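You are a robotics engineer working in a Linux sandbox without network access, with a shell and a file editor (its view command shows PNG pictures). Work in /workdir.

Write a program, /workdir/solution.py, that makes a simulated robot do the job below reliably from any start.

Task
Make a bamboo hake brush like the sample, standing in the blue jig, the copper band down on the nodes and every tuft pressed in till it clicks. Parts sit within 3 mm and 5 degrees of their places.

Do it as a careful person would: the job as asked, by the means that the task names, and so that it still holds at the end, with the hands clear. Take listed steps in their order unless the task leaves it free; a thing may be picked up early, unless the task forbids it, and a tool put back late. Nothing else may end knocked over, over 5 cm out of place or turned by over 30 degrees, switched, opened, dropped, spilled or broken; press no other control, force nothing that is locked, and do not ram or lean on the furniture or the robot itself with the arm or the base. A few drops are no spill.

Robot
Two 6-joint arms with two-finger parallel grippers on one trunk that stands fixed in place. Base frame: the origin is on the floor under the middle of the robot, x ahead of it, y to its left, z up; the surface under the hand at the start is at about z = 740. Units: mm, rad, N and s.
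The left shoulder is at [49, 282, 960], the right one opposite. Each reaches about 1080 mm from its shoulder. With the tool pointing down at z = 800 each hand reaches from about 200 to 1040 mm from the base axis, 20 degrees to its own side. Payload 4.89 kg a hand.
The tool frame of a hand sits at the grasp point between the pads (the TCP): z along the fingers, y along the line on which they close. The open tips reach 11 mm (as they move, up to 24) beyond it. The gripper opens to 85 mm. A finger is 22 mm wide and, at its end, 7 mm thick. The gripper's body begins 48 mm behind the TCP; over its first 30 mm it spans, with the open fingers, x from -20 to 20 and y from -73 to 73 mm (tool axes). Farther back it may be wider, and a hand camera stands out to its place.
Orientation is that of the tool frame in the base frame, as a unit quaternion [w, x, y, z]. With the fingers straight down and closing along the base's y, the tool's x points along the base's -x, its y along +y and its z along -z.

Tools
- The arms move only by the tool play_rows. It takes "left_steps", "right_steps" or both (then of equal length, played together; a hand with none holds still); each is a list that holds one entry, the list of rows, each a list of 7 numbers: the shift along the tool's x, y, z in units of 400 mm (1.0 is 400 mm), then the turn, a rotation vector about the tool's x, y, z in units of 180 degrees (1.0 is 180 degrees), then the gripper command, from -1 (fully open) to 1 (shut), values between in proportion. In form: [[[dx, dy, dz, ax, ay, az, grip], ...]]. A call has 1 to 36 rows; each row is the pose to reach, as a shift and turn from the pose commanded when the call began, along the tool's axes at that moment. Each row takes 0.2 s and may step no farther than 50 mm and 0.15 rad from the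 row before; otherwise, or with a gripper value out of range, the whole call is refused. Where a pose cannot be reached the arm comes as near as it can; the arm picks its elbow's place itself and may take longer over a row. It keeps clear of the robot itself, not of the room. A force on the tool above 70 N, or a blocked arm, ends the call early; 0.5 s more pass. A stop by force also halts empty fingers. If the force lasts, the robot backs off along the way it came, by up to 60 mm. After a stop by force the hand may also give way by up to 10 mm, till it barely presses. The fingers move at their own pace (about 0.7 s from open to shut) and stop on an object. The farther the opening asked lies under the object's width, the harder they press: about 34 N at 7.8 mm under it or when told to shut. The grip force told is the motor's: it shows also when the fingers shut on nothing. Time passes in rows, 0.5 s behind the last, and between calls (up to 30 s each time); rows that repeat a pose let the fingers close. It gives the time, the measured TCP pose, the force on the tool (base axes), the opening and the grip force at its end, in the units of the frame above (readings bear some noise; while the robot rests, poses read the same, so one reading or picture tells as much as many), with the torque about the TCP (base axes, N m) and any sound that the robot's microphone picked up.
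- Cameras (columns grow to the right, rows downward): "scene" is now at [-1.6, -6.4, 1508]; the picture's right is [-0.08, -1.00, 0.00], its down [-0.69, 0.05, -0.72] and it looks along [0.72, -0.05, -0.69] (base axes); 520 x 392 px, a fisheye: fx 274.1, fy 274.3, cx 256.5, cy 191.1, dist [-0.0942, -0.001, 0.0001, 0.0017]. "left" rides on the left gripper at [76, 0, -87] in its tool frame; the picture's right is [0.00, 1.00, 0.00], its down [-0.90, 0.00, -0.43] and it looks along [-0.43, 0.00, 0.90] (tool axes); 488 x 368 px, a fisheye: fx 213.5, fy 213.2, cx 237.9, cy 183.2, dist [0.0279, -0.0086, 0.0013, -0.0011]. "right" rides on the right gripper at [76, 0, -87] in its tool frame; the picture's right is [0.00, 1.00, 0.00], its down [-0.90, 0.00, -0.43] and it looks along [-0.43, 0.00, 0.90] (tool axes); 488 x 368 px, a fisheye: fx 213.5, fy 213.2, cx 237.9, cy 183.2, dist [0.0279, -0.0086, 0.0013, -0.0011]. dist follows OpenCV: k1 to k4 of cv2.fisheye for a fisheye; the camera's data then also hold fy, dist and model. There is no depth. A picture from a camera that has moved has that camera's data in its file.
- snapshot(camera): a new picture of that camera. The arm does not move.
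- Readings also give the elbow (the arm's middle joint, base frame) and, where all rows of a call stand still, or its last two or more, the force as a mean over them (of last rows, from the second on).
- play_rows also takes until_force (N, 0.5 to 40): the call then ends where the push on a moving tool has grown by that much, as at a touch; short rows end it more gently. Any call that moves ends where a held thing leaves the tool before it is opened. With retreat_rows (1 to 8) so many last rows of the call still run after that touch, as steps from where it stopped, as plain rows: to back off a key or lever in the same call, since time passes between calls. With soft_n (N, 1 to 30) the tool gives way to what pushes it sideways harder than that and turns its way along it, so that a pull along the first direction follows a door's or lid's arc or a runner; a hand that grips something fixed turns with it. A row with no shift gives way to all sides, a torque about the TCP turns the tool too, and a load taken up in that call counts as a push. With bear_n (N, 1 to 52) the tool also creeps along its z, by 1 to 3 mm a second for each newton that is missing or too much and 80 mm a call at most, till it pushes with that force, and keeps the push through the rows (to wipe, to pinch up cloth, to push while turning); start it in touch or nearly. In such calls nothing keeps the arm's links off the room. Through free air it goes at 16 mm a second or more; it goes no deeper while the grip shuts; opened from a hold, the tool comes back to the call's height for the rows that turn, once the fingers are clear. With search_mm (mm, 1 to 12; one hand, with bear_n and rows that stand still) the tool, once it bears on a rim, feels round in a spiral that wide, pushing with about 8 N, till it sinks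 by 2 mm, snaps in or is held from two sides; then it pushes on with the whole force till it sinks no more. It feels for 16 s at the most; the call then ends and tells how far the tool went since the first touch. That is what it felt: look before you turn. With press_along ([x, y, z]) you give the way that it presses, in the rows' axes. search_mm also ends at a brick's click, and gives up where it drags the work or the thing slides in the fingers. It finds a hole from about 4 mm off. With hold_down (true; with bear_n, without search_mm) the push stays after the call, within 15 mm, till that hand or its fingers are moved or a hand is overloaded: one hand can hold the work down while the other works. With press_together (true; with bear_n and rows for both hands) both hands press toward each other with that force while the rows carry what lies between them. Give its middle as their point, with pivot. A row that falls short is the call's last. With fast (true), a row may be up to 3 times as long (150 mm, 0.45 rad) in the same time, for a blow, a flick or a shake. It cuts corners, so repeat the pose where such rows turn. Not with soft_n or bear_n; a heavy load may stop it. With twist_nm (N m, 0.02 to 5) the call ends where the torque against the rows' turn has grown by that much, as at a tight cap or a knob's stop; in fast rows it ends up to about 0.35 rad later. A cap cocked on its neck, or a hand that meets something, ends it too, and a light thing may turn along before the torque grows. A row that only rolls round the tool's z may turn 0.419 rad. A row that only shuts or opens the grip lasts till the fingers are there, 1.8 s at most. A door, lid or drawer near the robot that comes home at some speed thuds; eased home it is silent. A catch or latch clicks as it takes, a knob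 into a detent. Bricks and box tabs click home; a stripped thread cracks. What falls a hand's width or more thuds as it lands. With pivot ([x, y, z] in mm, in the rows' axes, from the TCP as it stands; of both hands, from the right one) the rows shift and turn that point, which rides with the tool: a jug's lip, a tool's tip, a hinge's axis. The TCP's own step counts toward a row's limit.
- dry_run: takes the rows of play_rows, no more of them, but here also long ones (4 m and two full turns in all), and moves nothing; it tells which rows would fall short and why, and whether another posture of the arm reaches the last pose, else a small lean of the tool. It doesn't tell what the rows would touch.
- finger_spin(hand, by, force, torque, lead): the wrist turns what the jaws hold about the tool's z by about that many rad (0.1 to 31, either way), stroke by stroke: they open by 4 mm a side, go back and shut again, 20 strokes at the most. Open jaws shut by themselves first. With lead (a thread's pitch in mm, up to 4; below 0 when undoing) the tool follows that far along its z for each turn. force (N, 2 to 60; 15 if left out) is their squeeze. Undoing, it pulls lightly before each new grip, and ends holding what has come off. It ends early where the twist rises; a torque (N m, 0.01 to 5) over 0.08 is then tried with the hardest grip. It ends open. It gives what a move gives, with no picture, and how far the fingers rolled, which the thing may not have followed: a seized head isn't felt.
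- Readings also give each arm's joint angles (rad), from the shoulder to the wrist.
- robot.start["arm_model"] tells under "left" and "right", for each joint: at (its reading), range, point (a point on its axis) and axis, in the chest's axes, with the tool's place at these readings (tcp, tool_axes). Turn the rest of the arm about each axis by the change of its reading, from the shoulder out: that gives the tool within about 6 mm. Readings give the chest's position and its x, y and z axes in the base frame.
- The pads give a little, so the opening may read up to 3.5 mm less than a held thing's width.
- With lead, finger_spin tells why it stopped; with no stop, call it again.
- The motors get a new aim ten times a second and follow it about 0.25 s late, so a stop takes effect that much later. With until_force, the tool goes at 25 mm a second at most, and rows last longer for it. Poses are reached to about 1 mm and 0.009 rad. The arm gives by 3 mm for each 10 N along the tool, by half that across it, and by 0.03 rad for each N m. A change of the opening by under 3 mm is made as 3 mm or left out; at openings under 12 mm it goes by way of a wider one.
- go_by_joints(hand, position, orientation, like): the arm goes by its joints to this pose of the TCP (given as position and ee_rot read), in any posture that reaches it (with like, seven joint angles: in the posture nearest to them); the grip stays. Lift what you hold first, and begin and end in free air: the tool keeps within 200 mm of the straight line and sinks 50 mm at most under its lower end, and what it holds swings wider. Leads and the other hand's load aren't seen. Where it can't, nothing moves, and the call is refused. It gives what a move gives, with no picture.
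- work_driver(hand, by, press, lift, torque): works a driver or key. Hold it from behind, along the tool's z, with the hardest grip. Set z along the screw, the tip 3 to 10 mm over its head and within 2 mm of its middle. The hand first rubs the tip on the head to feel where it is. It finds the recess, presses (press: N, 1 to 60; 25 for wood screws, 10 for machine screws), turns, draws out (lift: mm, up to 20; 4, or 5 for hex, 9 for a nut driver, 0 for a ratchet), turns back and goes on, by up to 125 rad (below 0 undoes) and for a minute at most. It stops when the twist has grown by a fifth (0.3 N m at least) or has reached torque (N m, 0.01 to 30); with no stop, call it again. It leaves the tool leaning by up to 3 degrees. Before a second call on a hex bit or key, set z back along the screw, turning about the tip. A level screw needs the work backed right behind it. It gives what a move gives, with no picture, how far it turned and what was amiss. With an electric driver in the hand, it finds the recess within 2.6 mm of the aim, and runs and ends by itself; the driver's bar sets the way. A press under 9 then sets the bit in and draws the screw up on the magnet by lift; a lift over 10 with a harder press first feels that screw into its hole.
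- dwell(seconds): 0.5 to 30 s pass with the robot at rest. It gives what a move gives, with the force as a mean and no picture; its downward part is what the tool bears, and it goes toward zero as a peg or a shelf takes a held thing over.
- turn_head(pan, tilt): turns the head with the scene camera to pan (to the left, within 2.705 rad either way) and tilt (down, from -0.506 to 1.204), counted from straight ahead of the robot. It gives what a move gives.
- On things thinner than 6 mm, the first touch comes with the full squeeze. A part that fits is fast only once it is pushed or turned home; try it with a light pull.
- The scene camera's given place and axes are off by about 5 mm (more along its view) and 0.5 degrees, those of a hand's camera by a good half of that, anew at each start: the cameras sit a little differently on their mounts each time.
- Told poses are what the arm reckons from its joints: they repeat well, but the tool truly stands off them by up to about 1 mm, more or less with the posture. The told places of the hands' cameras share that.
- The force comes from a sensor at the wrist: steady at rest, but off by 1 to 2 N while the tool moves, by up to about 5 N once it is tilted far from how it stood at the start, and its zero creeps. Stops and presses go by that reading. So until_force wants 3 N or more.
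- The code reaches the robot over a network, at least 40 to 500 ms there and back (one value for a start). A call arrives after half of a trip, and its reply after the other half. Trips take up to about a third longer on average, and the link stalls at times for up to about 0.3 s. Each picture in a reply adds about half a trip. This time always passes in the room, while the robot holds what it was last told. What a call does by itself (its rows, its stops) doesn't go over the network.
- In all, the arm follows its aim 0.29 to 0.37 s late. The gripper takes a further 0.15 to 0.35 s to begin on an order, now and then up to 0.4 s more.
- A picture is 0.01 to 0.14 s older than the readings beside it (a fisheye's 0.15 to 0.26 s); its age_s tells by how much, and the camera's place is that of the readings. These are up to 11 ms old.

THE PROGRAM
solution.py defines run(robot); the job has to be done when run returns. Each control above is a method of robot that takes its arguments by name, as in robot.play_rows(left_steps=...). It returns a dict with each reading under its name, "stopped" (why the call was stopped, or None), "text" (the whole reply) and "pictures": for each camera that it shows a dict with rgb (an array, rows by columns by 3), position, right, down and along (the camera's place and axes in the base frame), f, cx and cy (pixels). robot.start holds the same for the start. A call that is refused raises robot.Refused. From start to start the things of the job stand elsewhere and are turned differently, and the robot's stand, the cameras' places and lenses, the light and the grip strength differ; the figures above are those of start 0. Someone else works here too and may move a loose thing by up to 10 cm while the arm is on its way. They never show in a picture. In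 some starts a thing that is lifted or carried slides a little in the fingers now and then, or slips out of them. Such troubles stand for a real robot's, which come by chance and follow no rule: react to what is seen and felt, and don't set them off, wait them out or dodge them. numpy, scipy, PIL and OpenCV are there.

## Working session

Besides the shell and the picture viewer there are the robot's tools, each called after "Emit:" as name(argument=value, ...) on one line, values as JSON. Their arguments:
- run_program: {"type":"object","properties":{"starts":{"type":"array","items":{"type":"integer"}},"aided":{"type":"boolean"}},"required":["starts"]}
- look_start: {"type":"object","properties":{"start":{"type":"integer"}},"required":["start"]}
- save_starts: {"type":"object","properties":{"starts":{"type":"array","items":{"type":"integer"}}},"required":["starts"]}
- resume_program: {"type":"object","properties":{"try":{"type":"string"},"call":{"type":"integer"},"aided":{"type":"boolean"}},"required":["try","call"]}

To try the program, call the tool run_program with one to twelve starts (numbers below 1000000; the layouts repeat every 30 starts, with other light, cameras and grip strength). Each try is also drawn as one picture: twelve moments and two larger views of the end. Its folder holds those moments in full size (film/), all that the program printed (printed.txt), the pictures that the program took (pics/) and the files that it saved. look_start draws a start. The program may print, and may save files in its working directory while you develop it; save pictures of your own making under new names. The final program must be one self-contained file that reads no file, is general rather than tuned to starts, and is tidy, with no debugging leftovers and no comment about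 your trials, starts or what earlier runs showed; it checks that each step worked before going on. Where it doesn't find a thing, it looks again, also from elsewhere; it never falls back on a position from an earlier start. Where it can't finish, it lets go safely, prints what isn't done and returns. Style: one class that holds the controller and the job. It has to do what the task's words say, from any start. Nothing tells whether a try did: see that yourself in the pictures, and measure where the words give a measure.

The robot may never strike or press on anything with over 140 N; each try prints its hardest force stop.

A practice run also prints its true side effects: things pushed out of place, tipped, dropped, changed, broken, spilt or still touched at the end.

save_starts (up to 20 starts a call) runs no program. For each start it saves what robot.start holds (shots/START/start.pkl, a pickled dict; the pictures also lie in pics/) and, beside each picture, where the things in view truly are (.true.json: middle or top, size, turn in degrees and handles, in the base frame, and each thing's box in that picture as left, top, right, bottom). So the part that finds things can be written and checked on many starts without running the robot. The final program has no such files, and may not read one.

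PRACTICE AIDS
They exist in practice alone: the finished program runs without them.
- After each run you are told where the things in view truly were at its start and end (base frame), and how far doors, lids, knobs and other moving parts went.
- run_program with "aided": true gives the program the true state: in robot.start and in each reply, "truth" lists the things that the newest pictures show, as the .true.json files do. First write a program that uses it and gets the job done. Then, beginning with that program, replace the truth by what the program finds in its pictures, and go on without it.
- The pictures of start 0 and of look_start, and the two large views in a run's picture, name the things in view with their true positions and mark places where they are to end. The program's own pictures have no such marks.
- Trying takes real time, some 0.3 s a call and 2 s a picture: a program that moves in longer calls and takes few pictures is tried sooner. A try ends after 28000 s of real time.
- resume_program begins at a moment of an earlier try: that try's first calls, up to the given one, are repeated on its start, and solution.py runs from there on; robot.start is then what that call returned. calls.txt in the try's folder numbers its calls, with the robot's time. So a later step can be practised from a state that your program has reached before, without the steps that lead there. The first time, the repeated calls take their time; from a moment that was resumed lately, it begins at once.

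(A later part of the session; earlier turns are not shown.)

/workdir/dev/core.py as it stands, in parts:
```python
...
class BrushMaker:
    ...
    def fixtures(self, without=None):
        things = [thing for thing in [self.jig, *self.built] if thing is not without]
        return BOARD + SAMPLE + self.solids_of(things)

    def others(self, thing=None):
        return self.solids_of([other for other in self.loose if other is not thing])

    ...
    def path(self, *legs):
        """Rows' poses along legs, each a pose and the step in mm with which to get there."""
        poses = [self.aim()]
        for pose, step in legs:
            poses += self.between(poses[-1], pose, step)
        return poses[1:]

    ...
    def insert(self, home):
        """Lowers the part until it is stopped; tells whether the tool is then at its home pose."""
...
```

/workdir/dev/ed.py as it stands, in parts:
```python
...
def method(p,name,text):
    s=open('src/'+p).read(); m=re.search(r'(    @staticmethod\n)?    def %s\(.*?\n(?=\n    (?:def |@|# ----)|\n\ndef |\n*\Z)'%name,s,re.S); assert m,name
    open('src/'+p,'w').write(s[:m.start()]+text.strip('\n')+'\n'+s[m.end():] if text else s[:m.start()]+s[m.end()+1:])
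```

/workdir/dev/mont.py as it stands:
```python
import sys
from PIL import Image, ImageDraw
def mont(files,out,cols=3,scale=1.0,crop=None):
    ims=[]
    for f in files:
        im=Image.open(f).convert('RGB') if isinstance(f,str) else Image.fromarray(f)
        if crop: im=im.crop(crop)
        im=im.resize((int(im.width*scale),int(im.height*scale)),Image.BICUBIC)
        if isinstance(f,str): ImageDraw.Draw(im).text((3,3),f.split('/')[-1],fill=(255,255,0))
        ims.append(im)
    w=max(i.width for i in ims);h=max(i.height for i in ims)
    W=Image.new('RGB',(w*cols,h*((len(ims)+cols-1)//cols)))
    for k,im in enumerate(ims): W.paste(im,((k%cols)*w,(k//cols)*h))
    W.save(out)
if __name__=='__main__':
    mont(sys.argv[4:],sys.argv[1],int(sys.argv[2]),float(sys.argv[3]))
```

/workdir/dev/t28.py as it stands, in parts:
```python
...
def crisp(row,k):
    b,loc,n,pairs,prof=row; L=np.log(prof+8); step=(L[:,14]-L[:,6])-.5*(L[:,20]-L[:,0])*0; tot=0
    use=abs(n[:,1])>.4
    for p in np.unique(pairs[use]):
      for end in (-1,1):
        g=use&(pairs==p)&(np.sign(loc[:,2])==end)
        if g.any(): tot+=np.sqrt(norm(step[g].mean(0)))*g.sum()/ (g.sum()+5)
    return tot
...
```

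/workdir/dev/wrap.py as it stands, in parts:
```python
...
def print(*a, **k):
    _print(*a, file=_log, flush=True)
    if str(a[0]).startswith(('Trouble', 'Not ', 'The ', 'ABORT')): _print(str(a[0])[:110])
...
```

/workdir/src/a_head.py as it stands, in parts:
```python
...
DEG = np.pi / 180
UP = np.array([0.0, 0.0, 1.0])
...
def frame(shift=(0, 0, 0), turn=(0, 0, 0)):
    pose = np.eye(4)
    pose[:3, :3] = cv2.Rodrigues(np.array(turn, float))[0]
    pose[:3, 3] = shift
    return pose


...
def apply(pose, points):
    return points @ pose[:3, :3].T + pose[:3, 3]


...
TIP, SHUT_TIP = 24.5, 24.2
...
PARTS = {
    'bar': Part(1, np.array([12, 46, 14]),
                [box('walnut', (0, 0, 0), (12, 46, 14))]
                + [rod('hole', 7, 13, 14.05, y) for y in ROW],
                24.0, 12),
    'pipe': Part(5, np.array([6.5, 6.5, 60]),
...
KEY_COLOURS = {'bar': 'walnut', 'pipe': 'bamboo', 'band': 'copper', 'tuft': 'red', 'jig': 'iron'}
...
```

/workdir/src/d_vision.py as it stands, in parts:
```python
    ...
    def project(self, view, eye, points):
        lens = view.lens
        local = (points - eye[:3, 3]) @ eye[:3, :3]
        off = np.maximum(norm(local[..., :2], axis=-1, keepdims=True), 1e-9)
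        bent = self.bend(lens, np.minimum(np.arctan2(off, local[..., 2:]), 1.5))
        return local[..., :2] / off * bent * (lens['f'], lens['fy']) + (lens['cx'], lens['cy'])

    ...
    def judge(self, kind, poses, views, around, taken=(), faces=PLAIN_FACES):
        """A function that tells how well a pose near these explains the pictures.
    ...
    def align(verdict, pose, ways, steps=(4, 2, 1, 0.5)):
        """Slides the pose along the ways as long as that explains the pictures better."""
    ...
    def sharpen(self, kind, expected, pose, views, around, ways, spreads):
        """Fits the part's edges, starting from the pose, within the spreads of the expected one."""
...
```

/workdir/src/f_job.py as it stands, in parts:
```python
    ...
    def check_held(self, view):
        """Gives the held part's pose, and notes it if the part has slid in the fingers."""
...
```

```bash
cd /workdir; cat dev/off.py; cat dev/t8.py; cat dev/t27.py; cat dev/t28.py; cat dev/t11.py; ls runs | tr '\n' ' '
```

```text
import sys,pickle,json,time,os; sys.path.insert(0,'dev')
import numpy as np, cv2
src=''.join(open('src/'+f).read() for f in sorted(os.listdir('src')) if f.endswith('.py'))
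open('dev/core.py','w').write(src)
from core import *
from cam import loadpic, gam
from mont import mont
np.set_printoptions(suppress=True,precision=2,linewidth=200)
a=np.deg2rad(25.5); CAMT=np.eye(4); CAMT[:3,:3]=np.array([[0,1,0],[-np.cos(a),0,-np.sin(a)],[-np.sin(a),0,np.cos(a)]]).T; CAMT[:3,3]=[76.4,0,-87.5]
class Fake:
    def __init__(s): s.start=pickle.load(open('shots/0/start.pkl','rb')); s.shot=None
    def snapshot(s,camera): return {'pictures':{camera:s.shot}}
def maker():
    m=BrushMaker(Fake()); m.reading=dict(m.reading); m.unexplored=[]; return m
def view(m,hand,shot,width=85,reading=None):
    m.hand=hand; m.robot.shot=shot
    if reading is not None: m.reading=dict(m.reading,**reading)
    else:
        c=np.eye(4); c[:3,:3]=np.c_[shot['right'],shot['down'],shot['along']]; c[:3,3]=shot['position']; t=c@inv(CAMT)
        q=Rotation.from_matrix(t[:3,:3]).as_quat()
        m.reading[hand+'_position']=t[:3,3]; m.reading[hand+'_ee_rot']=[q[3],*q[:3]]; m.reading[hand+'_grip_width']=width
    v=m.look(); v.tool=m.tool(); return v
def start0():
    m=maker()
    m.board={'left':frame((649.9,-15,749)),'right':frame((650.8,-14.6,749))}
    M0={'left':[5.0,-0.73,1.3,0.06,0.1,0.1],'right':[-0.8,0,-4.45,-0.2,-0.23,-0.5]}
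    m.mount={h:frame(M0[h][:3],np.array(M0[h][3:])/100) for h in M0}
    return m
def old(m,run,name,width=85):
    return view(m,name.split('_')[1],loadpic(f'runs/00{run}_start0/pics/{name}.png'),width)
def overlay(m,v,solids,scale=2,crop=None,g=.7):
    h,w=v.light.shape; x0,y0,x1,y1=crop or (0,0,w,h)
    im=gam(cv2.resize(v.lens['rgb'][y0:y1,x0:x1],None,fx=scale,fy=scale,interpolation=cv2.INTER_CUBIC),g)
    X,Y=np.meshgrid((np.arange(im.shape[1])+.5)/scale-.5+x0,(np.arange(im.shape[0])+.5)/scale-.5+y0)
    eye=m.eye(v); idx=m.trace(solids,eye[:3,3],m.rays(v,eye,np.stack([X,Y],-1).reshape(-1,2)))[1].reshape(X.shape)
    e=(idx!=np.roll(idx,1,0))|(idx!=np.roll(idx,1,1)); im[e]=(im[e]*.4+np.array([0,255,255])*.6).astype(np.uint8)
    return im
PAL={'wood':(210,170,110),'table':(130,160,130),'iron':(0,0,255),'walnut':(120,0,160),'copper':(255,120,0),'bamboo':(255,255,0),'red':(255,0,0),'hair':(255,255,255),'hand':(50,50,50),'tip':(-255,0,0)}
def classes(v):
    return np.clip(sum(v.chance[k][...,None]*np.array(PAL[k]) for k in PAL),0,255).astype(np.uint8)
def desc(t):
    p=t.pose if hasattr(t,'pose') else t
    return '%s %s z-axis %s yaw %.1f'%(getattr(t,'kind',''),np.round(p[:3,3],2),np.round(p[:3,2],3),np.rad2deg(np.arctan2(p[1,1],p[0,1])))
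import glob
KIND={'walnut butt bar':'bar','bamboo pipe':'pipe','copper band':'band','goat hair tuft':'tuft'}
class Log:
    def __init__(s,run):
        r,_,st=str(run).partition(':'); s.dir=glob.glob('runs/%03d_start%s'%(int(r),st or '*'))[0]; d=pickle.load(open(s.dir+'/log.pkl','rb')); s.__dict__.update(d)
        s.m=maker(); s.m.board=dict(s.board); s.m.mount=dict(s.mount); s.cache={}
    def view(s,i,state=True):
        m,e=s.m,s.views[i]; m.hand=e['hand']; m.reading=dict(m.reading,**e['reading'])
        if i not in s.cache: s.cache[i]=view(m,e['hand'],e['shot'],reading=e['reading']); s.cache[i].id=i
        if state:
            m.loose=[thing_at(*t) for t in e['loose']]; m.built=[thing_at(*t) for t in e['built']]; m.held=e['held'] and SimpleNamespace(**e['held'])
        return s.cache[i]
def edges(m,v,kind,pose,around,scale=5,pad=14,g=.7,size=None):
    eye=m.eye(v); o=m.project(v,eye,apply(pose,CORNERS*PARTS[kind].half)); c=(o.min(0)+o.max(0))/2
    hw=np.array(size)/2 if size else (o.max(0)-o.min(0))/2+pad
    x0,y0=np.maximum(c-hw,0).astype(int); x1,y1=np.minimum((x0,y0)+2*hw,v.light.shape[::-1]).astype(int)
    im=gam(cv2.resize(v.lens['rgb'][y0:y1,x0:x1],None,fx=scale,fy=scale,interpolation=cv2.INTER_CUBIC),g).copy()
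    P,px,n,w=m.match_edges(v,kind,pose,around); pr=m.project(v,eye,apply(pose,P))
    f=lambda p:tuple(np.int32(np.round(((p-(x0,y0))+.5)*scale-.5)).tolist())
    for a,b in zip(pr,px): cv2.line(im,f(a),f(b),(255,0,0),1); cv2.circle(im,f(a),1,(0,255,255),-1)
    cv2.putText(im,str(getattr(v,'id','')),(3,14),0,.5,(255,255,255))
    return im
from off import *
from multiprocessing import Pool
def one(d):
    run='%d:%s'%(int(d[5:8]),d.split('start')[1]); L=Log(run); m=L.m; last=None; out=[]
    for e in L.views:
        if e['by']!='hover': last=None; continue
        if last: continue
        last=1
        if (run=='14:25' and e['id']>60) or (run=='13:13' and e['id']>25) or e['held']['kind'] not in sys.argv[1]: continue
        v=L.view(e['id']); p0=m.held.pose.copy(); k=m.held.kind; f=getattr(m.held,'fake',None); slid=f is not None
        if run=='13:13' and e['id']==25: f=nudged(p0,(4.8,0,13.4),(0,7*DEG,0)); slid=True
        if f is None: f=p0
        if abs(m.tool()[2,0])>.1 and k=='tuft' and slid: continue
        foot=lambda p:apply(p,-PARTS[k].half[2]*UP); t=time.process_time(); m.check_held(v); q=m.held.pose
        out.append((run,e['id'],k,slid,(f-p0)[2,3],turn_of(f@inv(p0))[1]/DEG,foot(q)-foot(f),turn_of(q@inv(f))[1]/DEG,getattr(m,'slide',0),time.process_time()-t))
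    return out
if __name__=='__main__':
    R=sum(Pool(2).map(one,sorted(sum([glob.glob('runs/%03d_start*'%int(a)) for a in sys.argv[2:]],[]))),[]); pickle.dump(R,open('dev/t8.pkl','wb'))
    for k in PARTS:
      for slid in (False,True):
        r=[x for x in R if x[2]==k and x[3]==slid]
        if not r: continue
        E=np.array([[*x[6],x[7]] for x in r]); bad=[x for x in r if abs(x[6][0])>1.5 or abs(x[6][2])>2.5 or abs(x[7])>3]
        print(k,'slid' if slid else 'firm',len(r),'med',np.median(E,0),'mad',np.median(abs(E),0),'p90',np.percentile(abs(E),90,axis=0),'bad',len(bad),'cpu %.2f'%np.mean([x[9] for x in r]))
        for x in bad[:int(os.environ.get('N',0))]: print('    %s %d dz %.1f sw %.1f'%(x[0],x[1],x[4],x[5]),x[6],'%.1f'%x[7],np.round(x[8],2))
from off import *
from multiprocessing import Pool
DZ=np.arange(-4,23,1.)
def one(d):
    run='%d:%s'%(int(d[5:8]),d.split('start')[1]); L=Log(run); m=L.m; last=None; out=[]
    for e in L.views:
        if e['by']!='hover': last=None; continue
        if last: continue
        last=1
        if (run=='14:25' and e['id']>60) or (run=='13:13' and e['id']>25) or e['held']['kind'] not in sys.argv[1]: continue
        v=L.view(e['id']); p0=m.held.pose.copy(); k=m.held.kind; f=getattr(m.held,'fake',None); slid=f is not None
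        if run=='13:13' and e['id']==25: f=nudged(p0,(4.8,0,13.4),(0,7*DEG,0)); slid=True
        if f is None: f=p0
        tool=m.tool()
        if abs(tool[2,0])>.1: continue
        def pose(dz,sw): return tool@frame((0,0,TIP-10))@frame(turn=(0,sw*DEG,0))@frame((0,0,dz+10-TIP))@p0
        around=m.fixtures()+m.others(); alike=[s for s in around if s.face==KEY_COLOURS[k]]
        verdict=m.judge(k,[pose(a,b) for a in(0,20) for b in(-13,13)],[v],around,[],[KEY_COLOURS[k]])
        SW=np.arange(-14,14.1,.5); C=np.array([[verdict(pose(a,b)) for b in SW] for a in DZ]); rows=[]
        for i,a in enumerate(DZ):
            b=SW[C[i,:,0].argmax()]; P=pose(a,b); pts,px,n,pairs,prof=m.edges(v,k,P,around); loc=apply(inv(P),pts)
            rows.append((b,loc,n,pairs,prof))
        sw=turn_of(f@inv(p0))[1]/DEG; dz=min(np.arange(-3,20,.2),key=lambda a:distance(pose(a,sw),tool@f))
        out.append(dict(run=run,id=e['id'],k=k,slid=slid,dz=dz,sw=sw,C=C,rows=rows))
    return out
if __name__=='__main__':
    R=sum(Pool(2).map(one,sorted(sum([glob.glob('runs/%03d_start*'%int(a)) for a in sys.argv[2:]],[]))),[]); pickle.dump(R,open('dev/t27.pkl','wb')); print(len(R))
from off import *
R=pickle.load(open('dev/t27.pkl','rb')); DZ=np.arange(-4,23,1.); SW=np.arange(-14,14.1,.5)
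def crisp(row,k):
    b,loc,n,pairs,prof=row; L=np.log(prof+8); step=(L[:,14]-L[:,6])-.5*(L[:,20]-L[:,0])*0; tot=0
    use=abs(n[:,1])>.4
    for p in np.unique(pairs[use]):
      for end in (-1,1):
        g=use&(pairs==p)&(np.sign(loc[:,2])==end)
        if g.any(): tot+=np.sqrt(norm(step[g].mean(0)))*g.sum()/ (g.sum()+5)
    return tot
if __name__=='__main__':
  for k in ('bar','band','pipe','tuft'):
    r=[x for x in R if x['k']==k]
    e=np.array([np.interp(x['dz'],DZ,[q[0] for q in x['rows']])-x['sw'] for x in r]); print(k,len(r),'swing error at true dz: med %.2f mad %.2f p90 %.2f max %.1f'%(np.median(e),np.median(abs(e-np.median(e))),np.percentile(abs(e),90),abs(e).max()))
    for name,fn in (('colour',lambda x:x['C'][:,:,0].max(1)),('crisp',lambda x:[crisp(q,k) for q in x['rows']])):
        e=np.array([DZ[np.argmax(fn(x))]-x['dz'] for x in r]); print('   ',name,'dz err med %.1f, within 1.5: %.2f, within 3: %.2f'%(np.median(e),np.mean(abs(e-np.median(e))<1.5),np.mean(abs(e-np.median(e))<3)))
from off import *
ims=[]
for a in sys.argv[1:]:
    r,ids=a.split('='); L=Log(r); m=L.m
    for i in map(int,ids.split(',')):
        v=L.view(i); k=m.held.kind; f=getattr(m.held,'fake',None); pose=m.tool()@(m.held.pose if f is None else f)
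        eye=m.eye(v); o=m.project(v,eye,(m.tool()@m.held.pose)[:3,3][None])[0].astype(int); h=int(os.environ.get('H',62)); crop=(o[0]-30,o[1]-h,o[0]+30,o[1]+h); S=3
        a1=gam(cv2.resize(v.lens['rgb'][crop[1]:crop[3],crop[0]:crop[2]],None,fx=S,fy=S,interpolation=cv2.INTER_CUBIC),.8)
        if os.environ.get('FIT'): pose=m.check_held(v)
        a2=overlay(m,v,moved(PARTS[k].solids,pose)+m.fingers_in(v),S,crop)
        a3=cv2.resize(classes(v)[crop[1]:crop[3],crop[0]:crop[2]],None,fx=S,fy=S,interpolation=cv2.INTER_NEAREST)
        cv2.putText(a1,f'{r} {i}',(3,14),0,.5,(255,255,255))
        ims.append(np.vstack([a1,a2,a3]))
cv2.imwrite('v/a.png',np.hstack(ims)[...,::-1])
002_start1 004_start0 005_start0 006_start0 007_start0 008_start0 009_start0 010_start3 011_start1 011_start10 011_start7 012_start3 013_start0 013_start11 013_start12 013_start13 013_start14 013_start15 013_start16 013_start3 013_start4 013_start5 013_start6 013_start9 014_start17 014_start20 014_start21 014_start22 014_start23 014_start24 014_start25 014_start27 014_start28 014_start29 
```

```bash
cd /workdir; export OMP_NUM_THREADS=1 OPENBLAS_NUM_THREADS=1; grep -h "test slide\|held" runs/014_start17/log.txt | head -40; python3 - <<'E'
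import pickle,sys
sys.path.insert(0,'dev')
R=pickle.load(open('dev/t27.pkl','rb'))
print(len(R))
for x in R:
    if x['slid'] and x['run'] in('14:17','14:22','13:13'): print(x['run'],x['id'],x['k'],'%.1f %.1f'%(x['dz'],x['sw']))
E
```

```text
  98.3 #38   test slide 5.2 -6.5
 104.8 #41   held 15 px [11.96  3.67  1.16  1.15  0.    0.78 -8.33] shift [ 1.58 -0.02  7.04] turn [-0.    5.51 -0.  ] w 23.9  | est-true [-0.8  0.7 -2.3] yaw 90.0 tilt 6
 108.1 #43   held 16 px [0.38 0.74 1.   1.   0.   0.   0.  ] shift [-0.07  0.12  0.05] turn [ 0.    0.11 -0.  ] w 23.9  | est-true [-1.2  0.6 -0.6] yaw 90.0 tilt 0
 133.7 #54   test slide 2.3 0.2
 138.9 #57   held 20 px [ 0.34  3.46  1.05  1.06  0.   -0.94 -2.31] shift [-0.28 -0.27  2.13] turn [-0.   -0.72 -0.  ] w 12.7  | est-true [-1.  -0.5 -0.8] yaw -90.0 tilt 0
 167.8 #68   test slide 11.2 -9.2
 173.3 #71   held 23 px [  3.91  10.99 -33.21 -24.32  -0.     5.06 -10.48] shift [ 1.94 -0.07  6.19] turn [-0.   -0.06  0.  ] w 12.7  | est-true [-1.  -7.6  5.3] yaw -90.0 tilt 9
 176.5 #73   held 24 px [ 0.11  0.96  1.16  1.06 -0.01 -1.18 -2.97] shift [-0.02  0.04 -0.02] turn [-0.  0. -0.] w 12.7  | est-true [-0.8 -0.7  0.7] yaw -90.0 tilt 0
 197.7 #82   test slide 13.9 9.6
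 203.4 #85   held 27 px [  1.38   0.15  -0.04   0.92  -0.   -11.82 -13.65] shift [-0.03 -0.01  0.01] turn [ 0.   -0.02  0.  ] w 12.7  | est-true [-0.9  8.5 14.2] yaw -90.0 tilt 10
 207.5 #87   held 28 px [ 0.77  1.33  1.14  1.13 -0.    0.61 -3.65] shift [ 0.04 -0.24  0.  ] turn [ 0.    0.03 -0.  ] w 12.7  | est-true [-0.8 -0.5  0.5] yaw -90.0 tilt 1
 228.8 #96   test slide 5.3 9.4
 234.4 #99   held 31 px [  1.76   4.41  -0.11   1.    -0.   -13.33  -7.61] shift [-0.87 -0.13 -2.33] turn [ 0.   -0.08 -0.  ] w 12.7  | est-true [-0.9  5.2  8.4] yaw -90.0 tilt 9
 238.5 #101   held 32 px [ 0.56  0.73  1.06  1.02 -0.    0.24 -1.48] shift [ 0.03 -0.02  0.01] turn [ 0.    0.02 -0.  ] w 12.7  | est-true [-0.4 -1.2  0.8] yaw -90.0 tilt 0
 259.5 #110   test slide 14.8 -6.2
 265.1 #113   held 35 px [  0.91   1.55   4.08   1.13   0.     1.97 -23.19] shift [0.02 0.03 0.02] turn [ 0.   -0.01  0.  ] w 12.7  | est-true [-0.9 -7.2 15.1] yaw -90.0 tilt 6
 268.4 #115   held 36 px [  0.47   0.44   3.53   0.76  -0.03  -4.22 -13.43] shift [-0.01  0.03 -0.02] turn [-0.    0.01  0.  ] w 12.7  | est-true [-0.9 -0.4  1.2] yaw -90.0 tilt 0
 297.8 #127   test slide 1.7 -9.0
 305.2 #130   held 40 px [ 2.18  3.13  1.29  1.05 -0.   -2.72 -5.99] shift [-1.23 -0.27 -1.13] turn [0.   0.13 0.  ] w 22.9  | est-true [-1.   0.6  3.1] yaw -90.0 tilt 9
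 308.4 #132   held 41 px [1.   1.13 1.02 1.03 0.   0.04 0.8 ] shift [-0.53 -0.25 -0.  ] turn [ 0.   -0.03 -0.  ] w 22.9  | est-true [-0.4 -0.5  0.6] yaw -90.0 tilt 0
 337.1 #143   test slide 5.2 -9.3
 342.5 #146   held 44 px [  7.42  10.7   -6.03  -6.16   0.    -0.   -12.8 ] shift [2.18 0.09 6.99] turn [0.   0.72 0.  ] w 14.3  | est-true [-1.   0.7 -2.5] yaw 119.0 tilt 9
 345.9 #148   held 45 px [ 0.44  1.42  1.    1.    0.    0.   -0.  ] shift [-0.09 -0.03 -0.  ] turn [-0.   -0.16 -0.  ] w 14.3  | est-true [-0.3  0.4  0.1] yaw 119.0 tilt 0
 368.8 #158   test slide 11.5 -6.1
 374.9 #161   held 48 px [  9.45  13.42  -3.88  -3.88   0.     0.   -15.  ] shift [ 3.19 -0.29  8.23] turn [-0.    0.86 -0.  ] w 14.3  | est-true [-1.  -0.5  2.2] yaw -90.0 tilt 6
 378.1 #163   held 49 px [ 1.51  1.58  1.53  0.75  0.    0.16 -1.49] shift [ 0.06 -0.12  0.06] turn [0. 0. 0.] w 14.3  | est-true [-0.9  0.2 -0.6] yaw -90.0 tilt 0
 401.7 #173   test slide 17.8 0.8
 408.4 #176   held 52 px [ 5.9   8.58  0.74  0.68 -0.   -0.    6.  ] shift [-1.75 -0.04 -5.1 ] turn [-0.   -0.45  0.  ] w 14.0  | est-true [-1.1  0.5 21.9] yaw -90.0 tilt 1
 431.6 #186   test slide 7.3 -7.8
 438.4 #189   held 55 px [  7.14   7.85   6.11   6.86   0.    -0.   -10.5 ] shift [2.64 0.16 4.54] turn [0.   2.08 0.  ] w 14.3  | est-true [-0.4 -0.5  2. ] yaw 70.0 tilt 8
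 441.7 #191   held 56 px [ 0.22  1.14  1.23  1.   -0.1   0.18 -1.49] shift [0.02 0.02 0.01] turn [-0.    0.05  0.  ] w 14.3  | est-true [-0.2  0.2 -0.3] yaw 70.0 tilt 1
 465.2 #201   test slide 14.5 9.5
 472.1 #204   held 59 px [ 3.66  7.42  3.11  3.22 -0.    0.   -5.3 ] shift [ 1.17 -0.1   4.3 ] turn [-0.   -1.15  0.  ] w 14.3  | est-true [-0.  -5.6  9.4] yaw 25.0 tilt 10
 475.7 #206   held 60 px [0.33 0.43 1.   0.86 0.   0.   0.  ] shift [-0.03  0.12 -0.01] turn [-0.   -0.06 -0.  ] w 14.3  | est-true [-0.9 -0.2 -0.4] yaw 25.0 tilt 0
211
13:13 25 pipe 13.6 7.0
14:17 15 bar 5.2 6.3
14:17 20 pipe 2.2 0.1
14:17 23 pipe 11.2 9.4
14:17 27 pipe 14.2 -9.6
14:17 31 pipe 5.4 -9.1
14:17 35 pipe 14.4 6.5
14:17 40 band 1.4 8.9
14:17 44 tuft 5.4 9.6
14:17 48 tuft 10.8 6.2
14:17 52 tuft 17.4 -0.7
14:17 55 tuft 7.2 7.9
14:17 59 tuft 14.6 -9.3
14:22 16 bar 6.0 2.8
14:22 21 pipe 4.0 10.2
14:22 25 pipe 2.2 -7.6
14:22 29 pipe 12.4 7.3
14:22 33 pipe 11.2 3.7
14:22 37 pipe 2.4 4.3
14:22 42 band 3.4 8.3
14:22 46 tuft 1.2 0.5
14:22 49 tuft 9.6 3.0
14:22 53 tuft 5.0 3.0
14:22 57 tuft 8.8 2.4
14:22 61 tuft 7.4 7.7
```

```bash
cd /workdir; export OMP_NUM_THREADS=1 OPENBLAS_NUM_THREADS=1; H=75 python3 dev/t11.py 14:17=15,20,23,27,35,40,44,52,59
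```

```text
(no output)
```

View /workdir/v/a.png

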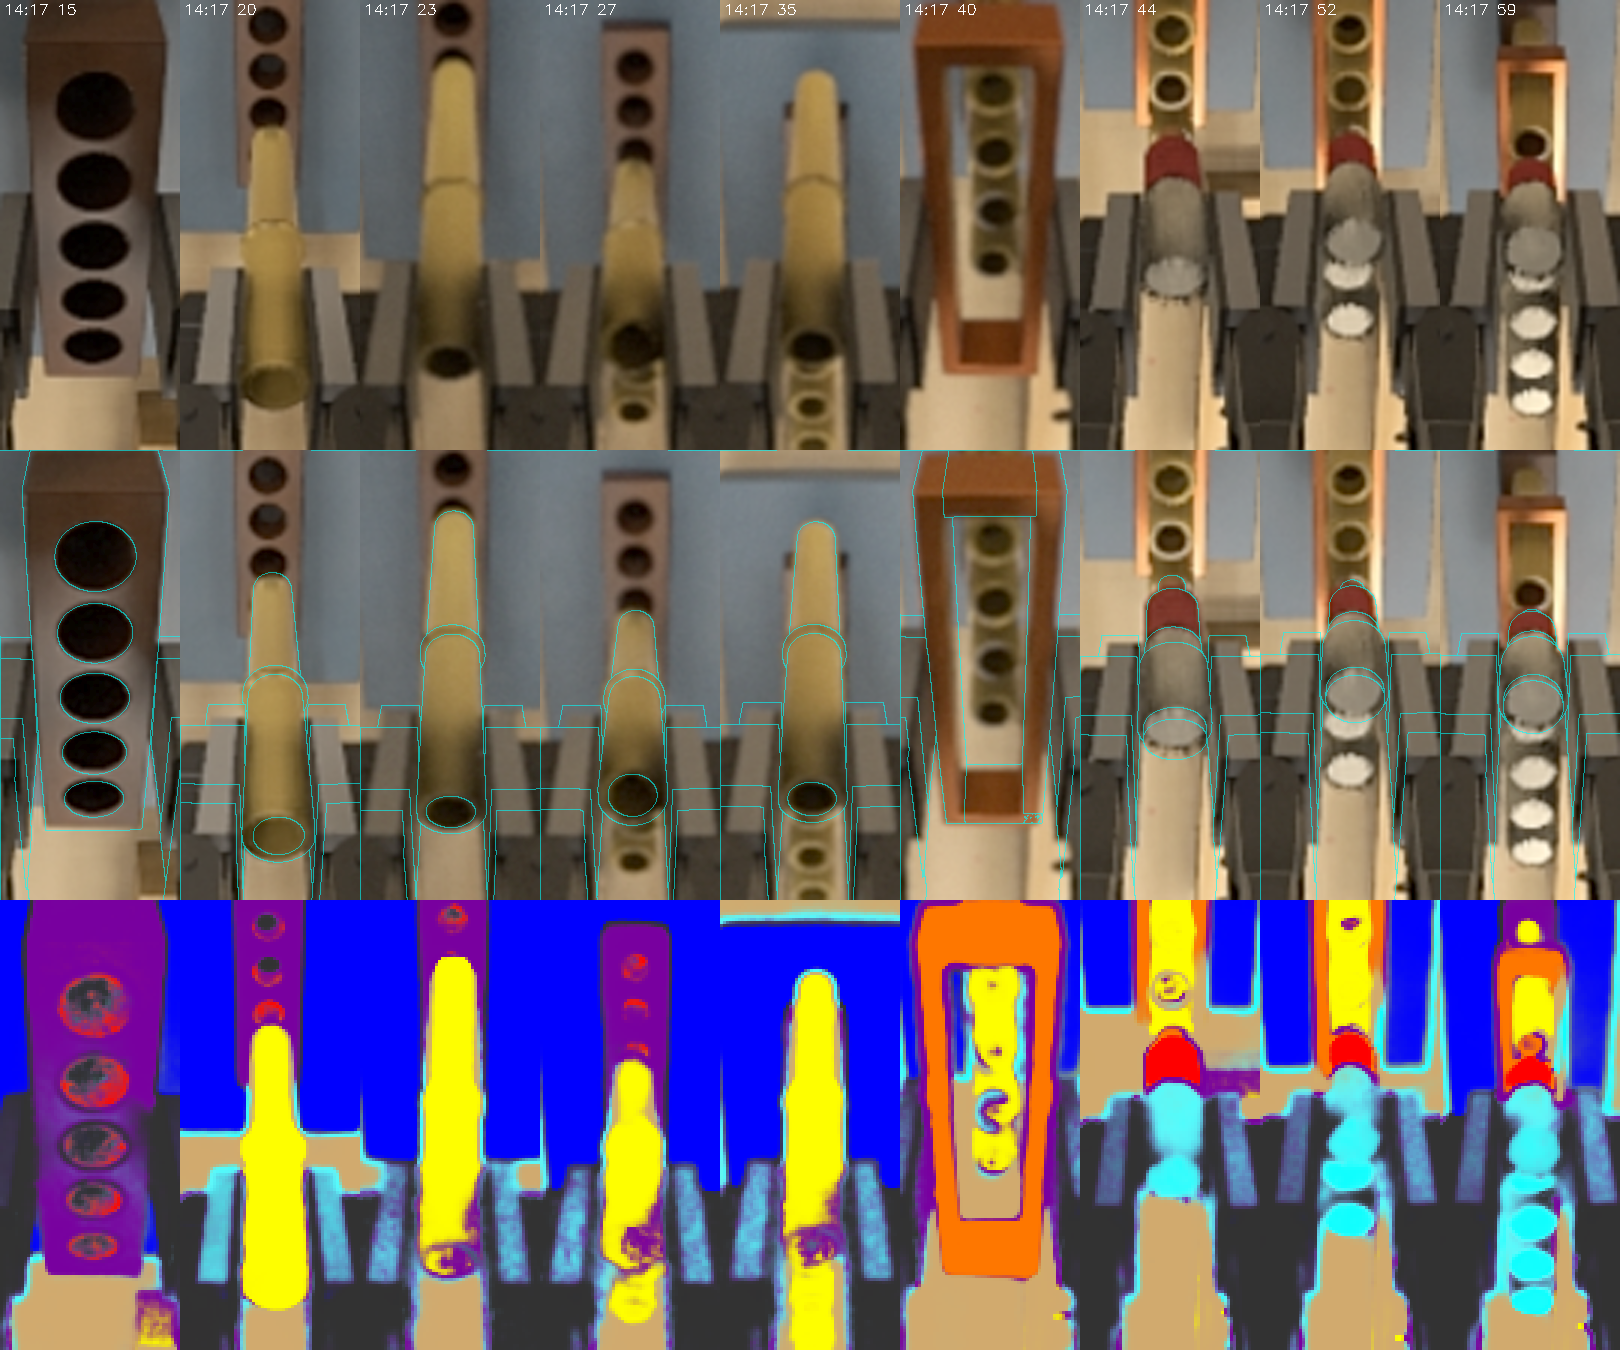

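```bash
cd /workdir; export OMP_NUM_THREADS=1 OPENBLAS_NUM_THREADS=1; cat > dev/t29.py <<'E'
from off import *
R=pickle.load(open('dev/t27.pkl','rb')); DZ=np.arange(-4,23,1.); SW=np.arange(-14,14.1,.5)
from t28 import crisp
import matplotlib
E
python3 -c "import matplotlib" 2>&1; cat > dev/t29.py <<'E'
from off import *
from t28 import crisp,R,DZ,SW
for k in ('bar','band','pipe','tuft'):
    r=[x for x in R if x['k']==k]
    for x in r:
        x['col']=x['C'][:,:,0].max(1); x['cr']=np.array([crisp(q,k) for q in x['rows']]); x['size']=x['C'][4,28,2]
    print(k,len(r),'size',np.median([x['size'] for x in r]),'col',np.median([x['col'].max() for x in r]),'cr',np.median([x['cr'].max() for x in r]))
    for w in (0,.02,.05,.1,.2,.5,1,2,100):
        e=np.array([DZ[np.argmax(x['col']/x['size']+w*x['cr'])]-x['dz'] for x in r]); print('   w',w,'med %.1f within1.5 %.2f within3 %.2f max %.1f'%(np.median(e),np.mean(abs(e)<1.6),np.mean(abs(e)<3.1),abs(e).max()))
E
python3 dev/t29.py
```

```text
Traceback (most recent call last):
  File "<string>", line 1, in <module>
    import matplotlib
ModuleNotFoundError: No module named 'matplotlib'
bar 24 size 4036.5 col 6120.32180324647 cr 2.3626360516794502
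   w 0 med 1.0 within1.5 0.67 within3 0.96 max 3.2
   w 0.02 med 0.8 within1.5 0.71 within3 0.96 max 3.2
   w 0.05 med 0.8 within1.5 0.75 within3 0.96 max 3.2
   w 0.1 med 1.0 within1.5 0.71 within3 0.96 max 3.2
   w 0.2 med 0.8 within1.5 0.75 within3 1.00 max 3.0
   w 0.5 med 0.8 within1.5 0.75 within3 1.00 max 3.0
   w 1 med 0.8 within1.5 0.75 within3 1.00 max 3.0
   w 2 med 0.5 within1.5 0.79 within3 1.00 max 2.2
   w 100 med 1.0 within1.5 0.75 within3 1.00 max 2.2
band 16 size 3307.5 col 2538.9421329970673 cr 3.182846410265559
   w 0 med -0.2 within1.5 0.69 within3 1.00 max 3.0
   w 0.02 med -0.2 within1.5 0.69 within3 0.94 max 4.0
   w 0.05 med 0.5 within1.5 0.56 within3 0.94 max 5.0
   w 0.1 med 1.0 within1.5 0.56 within3 0.81 max 9.0
   w 0.2 med 2.5 within1.5 0.44 within3 0.62 max 9.0
   w 0.5 med 3.5 within1.5 0.44 within3 0.50 max 10.0
   w 1 med 3.5 within1.5 0.44 within3 0.50 max 10.0
   w 2 med 3.5 within1.5 0.44 within3 0.50 max 10.0
   w 100 med 6.2 within1.5 0.38 within3 0.44 max 11.6
pipe 85 size 1676.0 col 1378.7036086383423 cr 2.4729374000149917
   w 0 med 2.0 within1.5 0.28 within3 0.92 max 6.2
   w 0.02 med 1.0 within1.5 0.54 within3 0.96 max 5.2
   w 0.05 med 1.0 within1.5 0.67 within3 0.98 max 3.6
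   w 0.1 med 0.8 within1.5 0.72 within3 0.99 max 3.6
   w 0.2 med 0.8 within1.5 0.76 within3 1.00 max 3.0
   w 0.5 med 0.6 within1.5 0.74 within3 0.96 max 10.0
   w 1 med 0.6 within1.5 0.76 within3 0.93 max 17.6
   w 2 med 0.6 within1.5 0.76 within3 0.93 max 17.6
   w 100 med 0.6 within1.5 0.76 within3 0.93 max 17.6
tuft 86 size 176.0 col 199.336580553425 cr 3.8069690233506526
   w 0 med -1.0 within1.5 0.63 within3 0.99 max 4.8
   w 0.02 med -1.0 within1.5 0.65 within3 0.99 max 3.8
   w 0.05 med -0.6 within1.5 0.70 within3 0.99 max 3.8
   w 0.1 med -0.4 within1.5 0.73 within3 0.98 max 5.6
   w 0.2 med -0.3 within1.5 0.70 within3 0.97 max 10.8
   w 0.5 med -0.0 within1.5 0.72 within3 0.93 max 10.8
   w 1 med -0.0 within1.5 0.69 within3 0.93 max 10.8
   w 2 med -0.0 within1.5 0.67 within3 0.92 max 10.8
   w 100 med -0.0 within1.5 0.66 within3 0.91 max 10.8
```

```bash
cd /workdir; export OMP_NUM_THREADS=1 OPENBLAS_NUM_THREADS=1; cat dev/ed.py; cat > /tmp/e.py <<'E'
import sys; sys.path.insert(0,'dev')
from ed import *
method('src/f_job.py','check_held','''    def check_held(self, view):
        """Gives the held part's pose, and notes it if the part has slid or swung in the fingers."""
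        def slid(drop, swing):
            return frame(pad) @ frame(drop * z, swing * DEG * y) @ frame(-pad) @ expected

        kind, tool, eye = self.held.kind, self.tool(), self.eye(view)
        part, expected = PARTS[kind], tool @ self.held.pose
        (x, y, z), pad = tool[:3, :3].T, apply(tool, (TIP - 10) * UP)
        around = self.fixtures() + self.others()
        verdict = self.judge(kind, [slid(*ends) for ends in product((0, 18), (-14, 14))], [view],
                             around, faces=[KEY_COLOURS[kind]])
        swing = y / part.half.max()
        ways = np.array([[*z, 0, 0, 0], [*np.cross(swing, expected[:3, 3] - pad), *swing],
                         [*x, 0, 0, 0], [*y, 0, 0, 0]])
        options = []
        for drop in range(-4, 23, 2):
            pose = max((slid(drop, angle) for angle in range(-18, 19, 4)), key=lambda p: verdict(p)[0])
            options.append(self.align(verdict, pose, ways[1:2], (1.2, 0.6, 0.3)))
        rough = max(options, key=lambda option: verdict(option)[0])
        pose = self.sharpen(kind, rough, rough, [view], around, ways, (2.5, 1.5, 1, 0.7))
        ends = np.outer((-1, 1), part.half * (part.half == part.half.max()))
        seen, due = (self.project(view, eye, apply(option, ends)) for option in (pose, expected))
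        self.slide = np.r_[norm(seen - due, axis=1), (verdict(rough)[0] - verdict(expected)[0]) / verdict(rough)[2], (verdict(pose)[0] - verdict(expected)[0]) / verdict(rough)[2], (inv(tool) @ rough - self.held.pose)[[0, 2], 3], (inv(tool) @ pose - self.held.pose)[[0, 2], 3]]
        if norm(seen - due, axis=1).max() < 2.5:
            spreads = (0.2, 0.2, 0.2, 0.3) if part.solids[0].round else (0.3, 0.3, 1, 0.6)
            pose = self.sharpen(kind, expected, expected, [view], around, ways, spreads)
        self.held.pose = inv(tool) @ pose
        return pose
''')
E
python3 /tmp/e.py; time N=12 python3 dev/t8.py barbandpipetuft 13 14
```

```text
import re,sys
def sub(p,a,b,n=1):
    s=open('src/'+p).read(); assert s.count(a)>=1,(p,a); assert n!=1 or s.count(a)==1,(p,a,s.count(a)); open('src/'+p,'w').write(s.replace(a,b))
def method(p,name,text):
    s=open('src/'+p).read(); m=re.search(r'(    @staticmethod\n)?    def %s\(.*?\n(?=\n    (?:def |@|# ----)|\n\ndef |\n*\Z)'%name,s,re.S); assert m,name
    open('src/'+p,'w').write(s[:m.start()]+text.strip('\n')+'\n'+s[m.end():] if text else s[:m.start()]+s[m.end()+1:])
bar firm 13 med [-0.1  -0.03  0.03  0.04] mad [0.43 0.24 0.05 0.05] p90 [0.63 0.57 0.09 0.08] bad 0 cpu 0.05
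bar slid 14 med [-0.05  0.36 -0.75  0.11] mad [1.38 0.4  1.28 1.63] p90 [3.58 0.56 1.88 5.32] bad 7 cpu 0.04
    14:20 15 dz 1.6 sw 7.0 [-2.21  0.56  1.88] -1.8 [ 7.19  1.24  1.07  1.1   0.    1.97 -1.44]
    14:25 46 dz -0.5 sw -8.0 [ 3.93 -0.35  1.29] 8.0 [ 1.69  1.02  1.02  1.    0.   -0.75  0.54]
    14:25 50 dz 7.2 sw 4.4 [-1.69 -0.16 -0.86] -3.7 [ 6.99  4.19  1.2   1.16  0.    3.   -6.  ]
    14:27 48 dz 6.5 sw -5.8 [ 3.04  0.4  -2.96] 3.1 [ 2.01  3.89  1.17  1.17 -0.    2.2  -3.  ]
    14:27 56 dz 1.4 sw 6.1 [-3.29  0.39 -1.27] -6.0 [ 2.47  1.01  1.05  1.03 -0.    3.    6.  ]
    14:29 15 dz 2.0 sw -3.9 [ 3.7  -0.33 -1.79] 2.0 [ 2.48  3.97  1.11  1.1   0.   -4.21  1.32]
    14:29 19 dz 5.8 sw -2.7 [ 1.72 -0.55 -1.6 ] 1.5 [ 3.1   2.46  1.15  1.12  0.   -1.58 -6.  ]
pipe firm 52 med [ 0.01  0.06 -0.    0.01] mad [0.05 0.09 0.01 0.02] p90 [0.09 0.23 1.32 0.04] bad 2 cpu 0.03
    13:11 31 dz 0.0 sw 0.0 [ 0.12 -0.35  2.8 ] -0.5 [ 1.16  5.43  1.35  1.2   0.   -1.   -9.81]
    13:12 38 dz 0.0 sw 0.0 [-0.77  0.23  4.73] -1.1 [ 0.95  8.68  1.5   1.44 -0.   -0.99 -9.71]
pipe slid 33 med [-3.91 -0.09 -4.08 -2.18] mad [11.31  0.16  4.08  6.42] p90 [16.71  0.36 12.56  9.62] bad 30 cpu 0.03
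    13:13 25 dz 13.4 sw 7.0 [-12.11   0.02 -12.97] -7.0 [  0.47   1.37   3.03   1.08   0.     5.55 -22.5 ]
    14:17 23 dz 10.4 sw 9.4 [-16.75  -0.2   -3.41] -9.5 [  3.91  10.99 -32.97 -24.14  -0.     5.06 -10.48]
    14:17 27 dz 13.5 sw -9.6 [ 18.95  -0.04 -12.68] 9.5 [  1.38   0.15  -0.04   0.92  -0.   -11.82 -13.65]
    14:17 31 dz 4.9 sw -9.1 [15.42 -0.16 -6.48] 9.0 [  1.76   4.41  -0.11   1.    -0.   -13.33  -7.61]
    14:17 35 dz 14.0 sw 6.5 [-13.09  -0.12 -13.6 ] -6.5 [  0.91   1.55   4.08   1.13   0.     1.97 -23.19]
    14:20 20 dz 11.5 sw 10.2 [-16.28  -0.38  -1.29] -10.2 [  6.05  15.61   2.36   2.19   0.     6.48 -16.44]
    14:20 24 dz 1.3 sw -0.9 [ 2.04  0.28 -1.3 ] 0.9 [ 1.63  0.76  1.03  1.08  0.   -1.98  1.47]
    14:20 27 dz 7.4 sw -2.5 [ 4.92 -0.11 -7.32] 2.5 [  2.37   0.93  -1.32  -0.09   0.    -3.   -13.54]
    14:20 34 dz 6.7 sw 4.9 [-1.16 -0.22 -3.18] -1.7 [  8.7    6.35   3.76   2.63  -0.     1.98 -13.52]
    14:22 21 dz 3.3 sw 10.2 [-16.58   0.05   0.  ] -9.6 [ 2.87  4.38  1.17  1.06 -0.    4.47 -7.5 ]
    14:22 25 dz 1.9 sw -7.6 [10.98 -0.16  1.02] 6.4 [ 1.11  3.72 -0.91  0.12 -0.   -4.44  0.02]
    14:22 29 dz 11.9 sw 7.3 [-14.19   0.05 -11.45] -7.3 [  0.51   0.27   4.5    1.07  -0.     4.98 -18.02]
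band firm 10 med [ 0.03 -0.17  0.01 -0.01] mad [0.28 0.29 0.02 0.01] p90 [0.66 0.41 0.03 0.06] bad 0 cpu 0.05
band slid 7 med [-1.08  0.01 -2.69 -5.48] mad [1.08 0.23 2.69 5.48] p90 [2.67 0.43 3.53 9.47] bad 5 cpu 0.04
    14:17 40 dz 1.4 sw 8.9 [-2.59 -0.3  -2.42] -8.8 [ 2.18  3.13  1.29  1.05 -0.   -2.72 -5.99]
    14:22 42 dz 3.4 sw 8.3 [-1.55  0.35 -3.28] -8.3 [ 0.62  0.66  1.22  1.03 -0.    0.53 -3.01]
    14:23 40 dz 6.6 sw 5.1 [-1.08 -0.19 -3.86] -4.9 [ 3.28  2.19  1.35  1.12  0.   -1.23 -8.09]
    14:24 37 dz 2.8 sw 10.5 [-2.79  0.54 -2.69] -10.5 [ 0.9   1.25  1.29  1.09  0.    0.64 -3.74]
    14:28 40 dz 3.1 sw 5.5 [-0.22 -0.23 -3.32] -5.5 [ 1.28  1.58  1.23  1.06 -0.    1.1  -4.26]
tuft firm 56 med [-0.05  0.03 -0.01 -0.07] mad [0.07 0.08 0.04 0.08] p90 [0.22 0.25 0.1  0.59] bad 4 cpu 0.04
    13:11 53 dz 0.0 sw 0.0 [-1.73  0.03 -1.27] -2.2 [2.78 1.18 1.32 1.27 0.   0.   2.2 ]
    13:6 18 dz 0.0 sw -0.0 [ 0.53 -0.18  2.86] -1.0 [ 2.36  3.46  1.33  1.27 -0.   -3.9  -2.25]
    14:23 56 dz 0.0 sw 0.0 [-2.21 -0.1  -0.05] -3.0 [ 2.68  0.51  1.    0.75  0.   -0.    0.  ]
    14:29 64 dz 0.0 sw 0.0 [-1.95  0.06 -1.02] -2.6 [2.87 0.72 1.14 0.9  0.   0.   1.5 ]
tuft slid 36 med [ 0.84 -0.   -4.36 -0.76] mad [2.24 0.15 4.36 3.95] p90 [ 7.66  0.39 12.62  9.68] bad 32 cpu 0.03
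    14:17 44 dz 5.0 sw 9.6 [-4.51  0.19  2.32] -8.9 [  7.42  10.7   -6.03  -6.16   0.    -0.   -12.8 ]
    14:17 48 dz 10.7 sw 6.2 [-1.29 -0.33 -2.37] -5.4 [  9.45  13.42  -3.88  -3.88   0.     0.   -15.  ]
    14:17 52 dz 17.3 sw -0.7 [ -1.01   0.06 -22.39] 0.3 [ 5.9   8.58  0.74  0.68 -0.   -0.    6.  ]
    14:17 55 dz 6.9 sw 7.9 [-1.65  0.19 -2.17] -5.8 [  7.14   7.85   6.11   6.86   0.    -0.   -10.5 ]
    14:17 59 dz 14.2 sw -9.3 [ 8.86 -0.13 -9.61] 8.2 [ 3.66  7.42  3.11  3.22 -0.    0.   -5.3 ]
    14:20 42 dz 4.4 sw -3.1 [ 1.81 -0.56 -2.82] 1.6 [ 0.75  3.11  1.21  1.21  0.   -0.   -2.2 ]
    14:20 46 dz 13.4 sw -10.6 [  9.28  -0.43 -10.74] 10.6 [ 2.41  3.77  1.35  1.39  0.    0.   -4.5 ]
    14:20 50 dz 10.5 sw 1.7 [ 1.41 -0.03 -3.76] -0.8 [  7.45  10.5  -27.51 -27.69   0.     0.   -12.  ]
    14:20 54 dz 9.2 sw -3.5 [ 3.26  0.13 -6.16] 2.3 [ 2.4   5.53  1.83  1.83  0.    0.   -4.5 ]
    14:20 58 dz 10.1 sw -6.3 [ 5.77 -0.   -6.96] 5.5 [ 3.02  5.79  2.    1.9  -0.    0.   -4.5 ]
    14:21 19 dz 9.7 sw -0.6 [ 1.12 -0.   -6.79] -0.1 [ 2.92  5.24  3.03  2.9   0.    0.   -5.3 ]
    14:21 22 dz 5.7 sw 8.5 [-5.53  0.17  1.15] -10.2 [ 4.94 10.2  -6.63 -7.08 -0.    0.   -9.7 ]Traceback (most recent call last):
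  File "/tmp/e.py", line 3, in <module>
    method('src/f_job.py','check_held','''    def check_held(self, view):
    ~~~~~~^^^^^^^^^^^^^^^^^^^^^^^^^^^^^^^^^^^^^^^^^^^^^^^^^^^^^^^^^^^^^^^
            """Gives the held part's pose, and notes it if the part has slid or swung in the fingers."""
            ^^^^^^^^^^^^^^^^^^^^^^^^^^^^^^^^^^^^^^^^^^^^^^^^^^^^^^^^^^^^^^^^^^^^^^^^^^^^^^^^^^^^^^^^^^^^
    ...<25 lines>...
            return pose
            ^^^^^^^^^^^
    ''')
    ^^^^
  File "/workdir/dev/ed.py", line 5, in method
    s=open('src/'+p).read(); m=re.search(r'(    @staticmethod\n)?    def %s\(.*?\n(?=\n    (?:def |@|# ----)|\n\ndef |\n*\Z)'%name,s,re.S); assert m,name
      ~~~~^^^^^^^^^^
FileNotFoundError: [Errno 2] No such file or directory: 'src/src/f_job.py'

real	0m13.173s
user	0m23.556s
sys	0m0.938s
```

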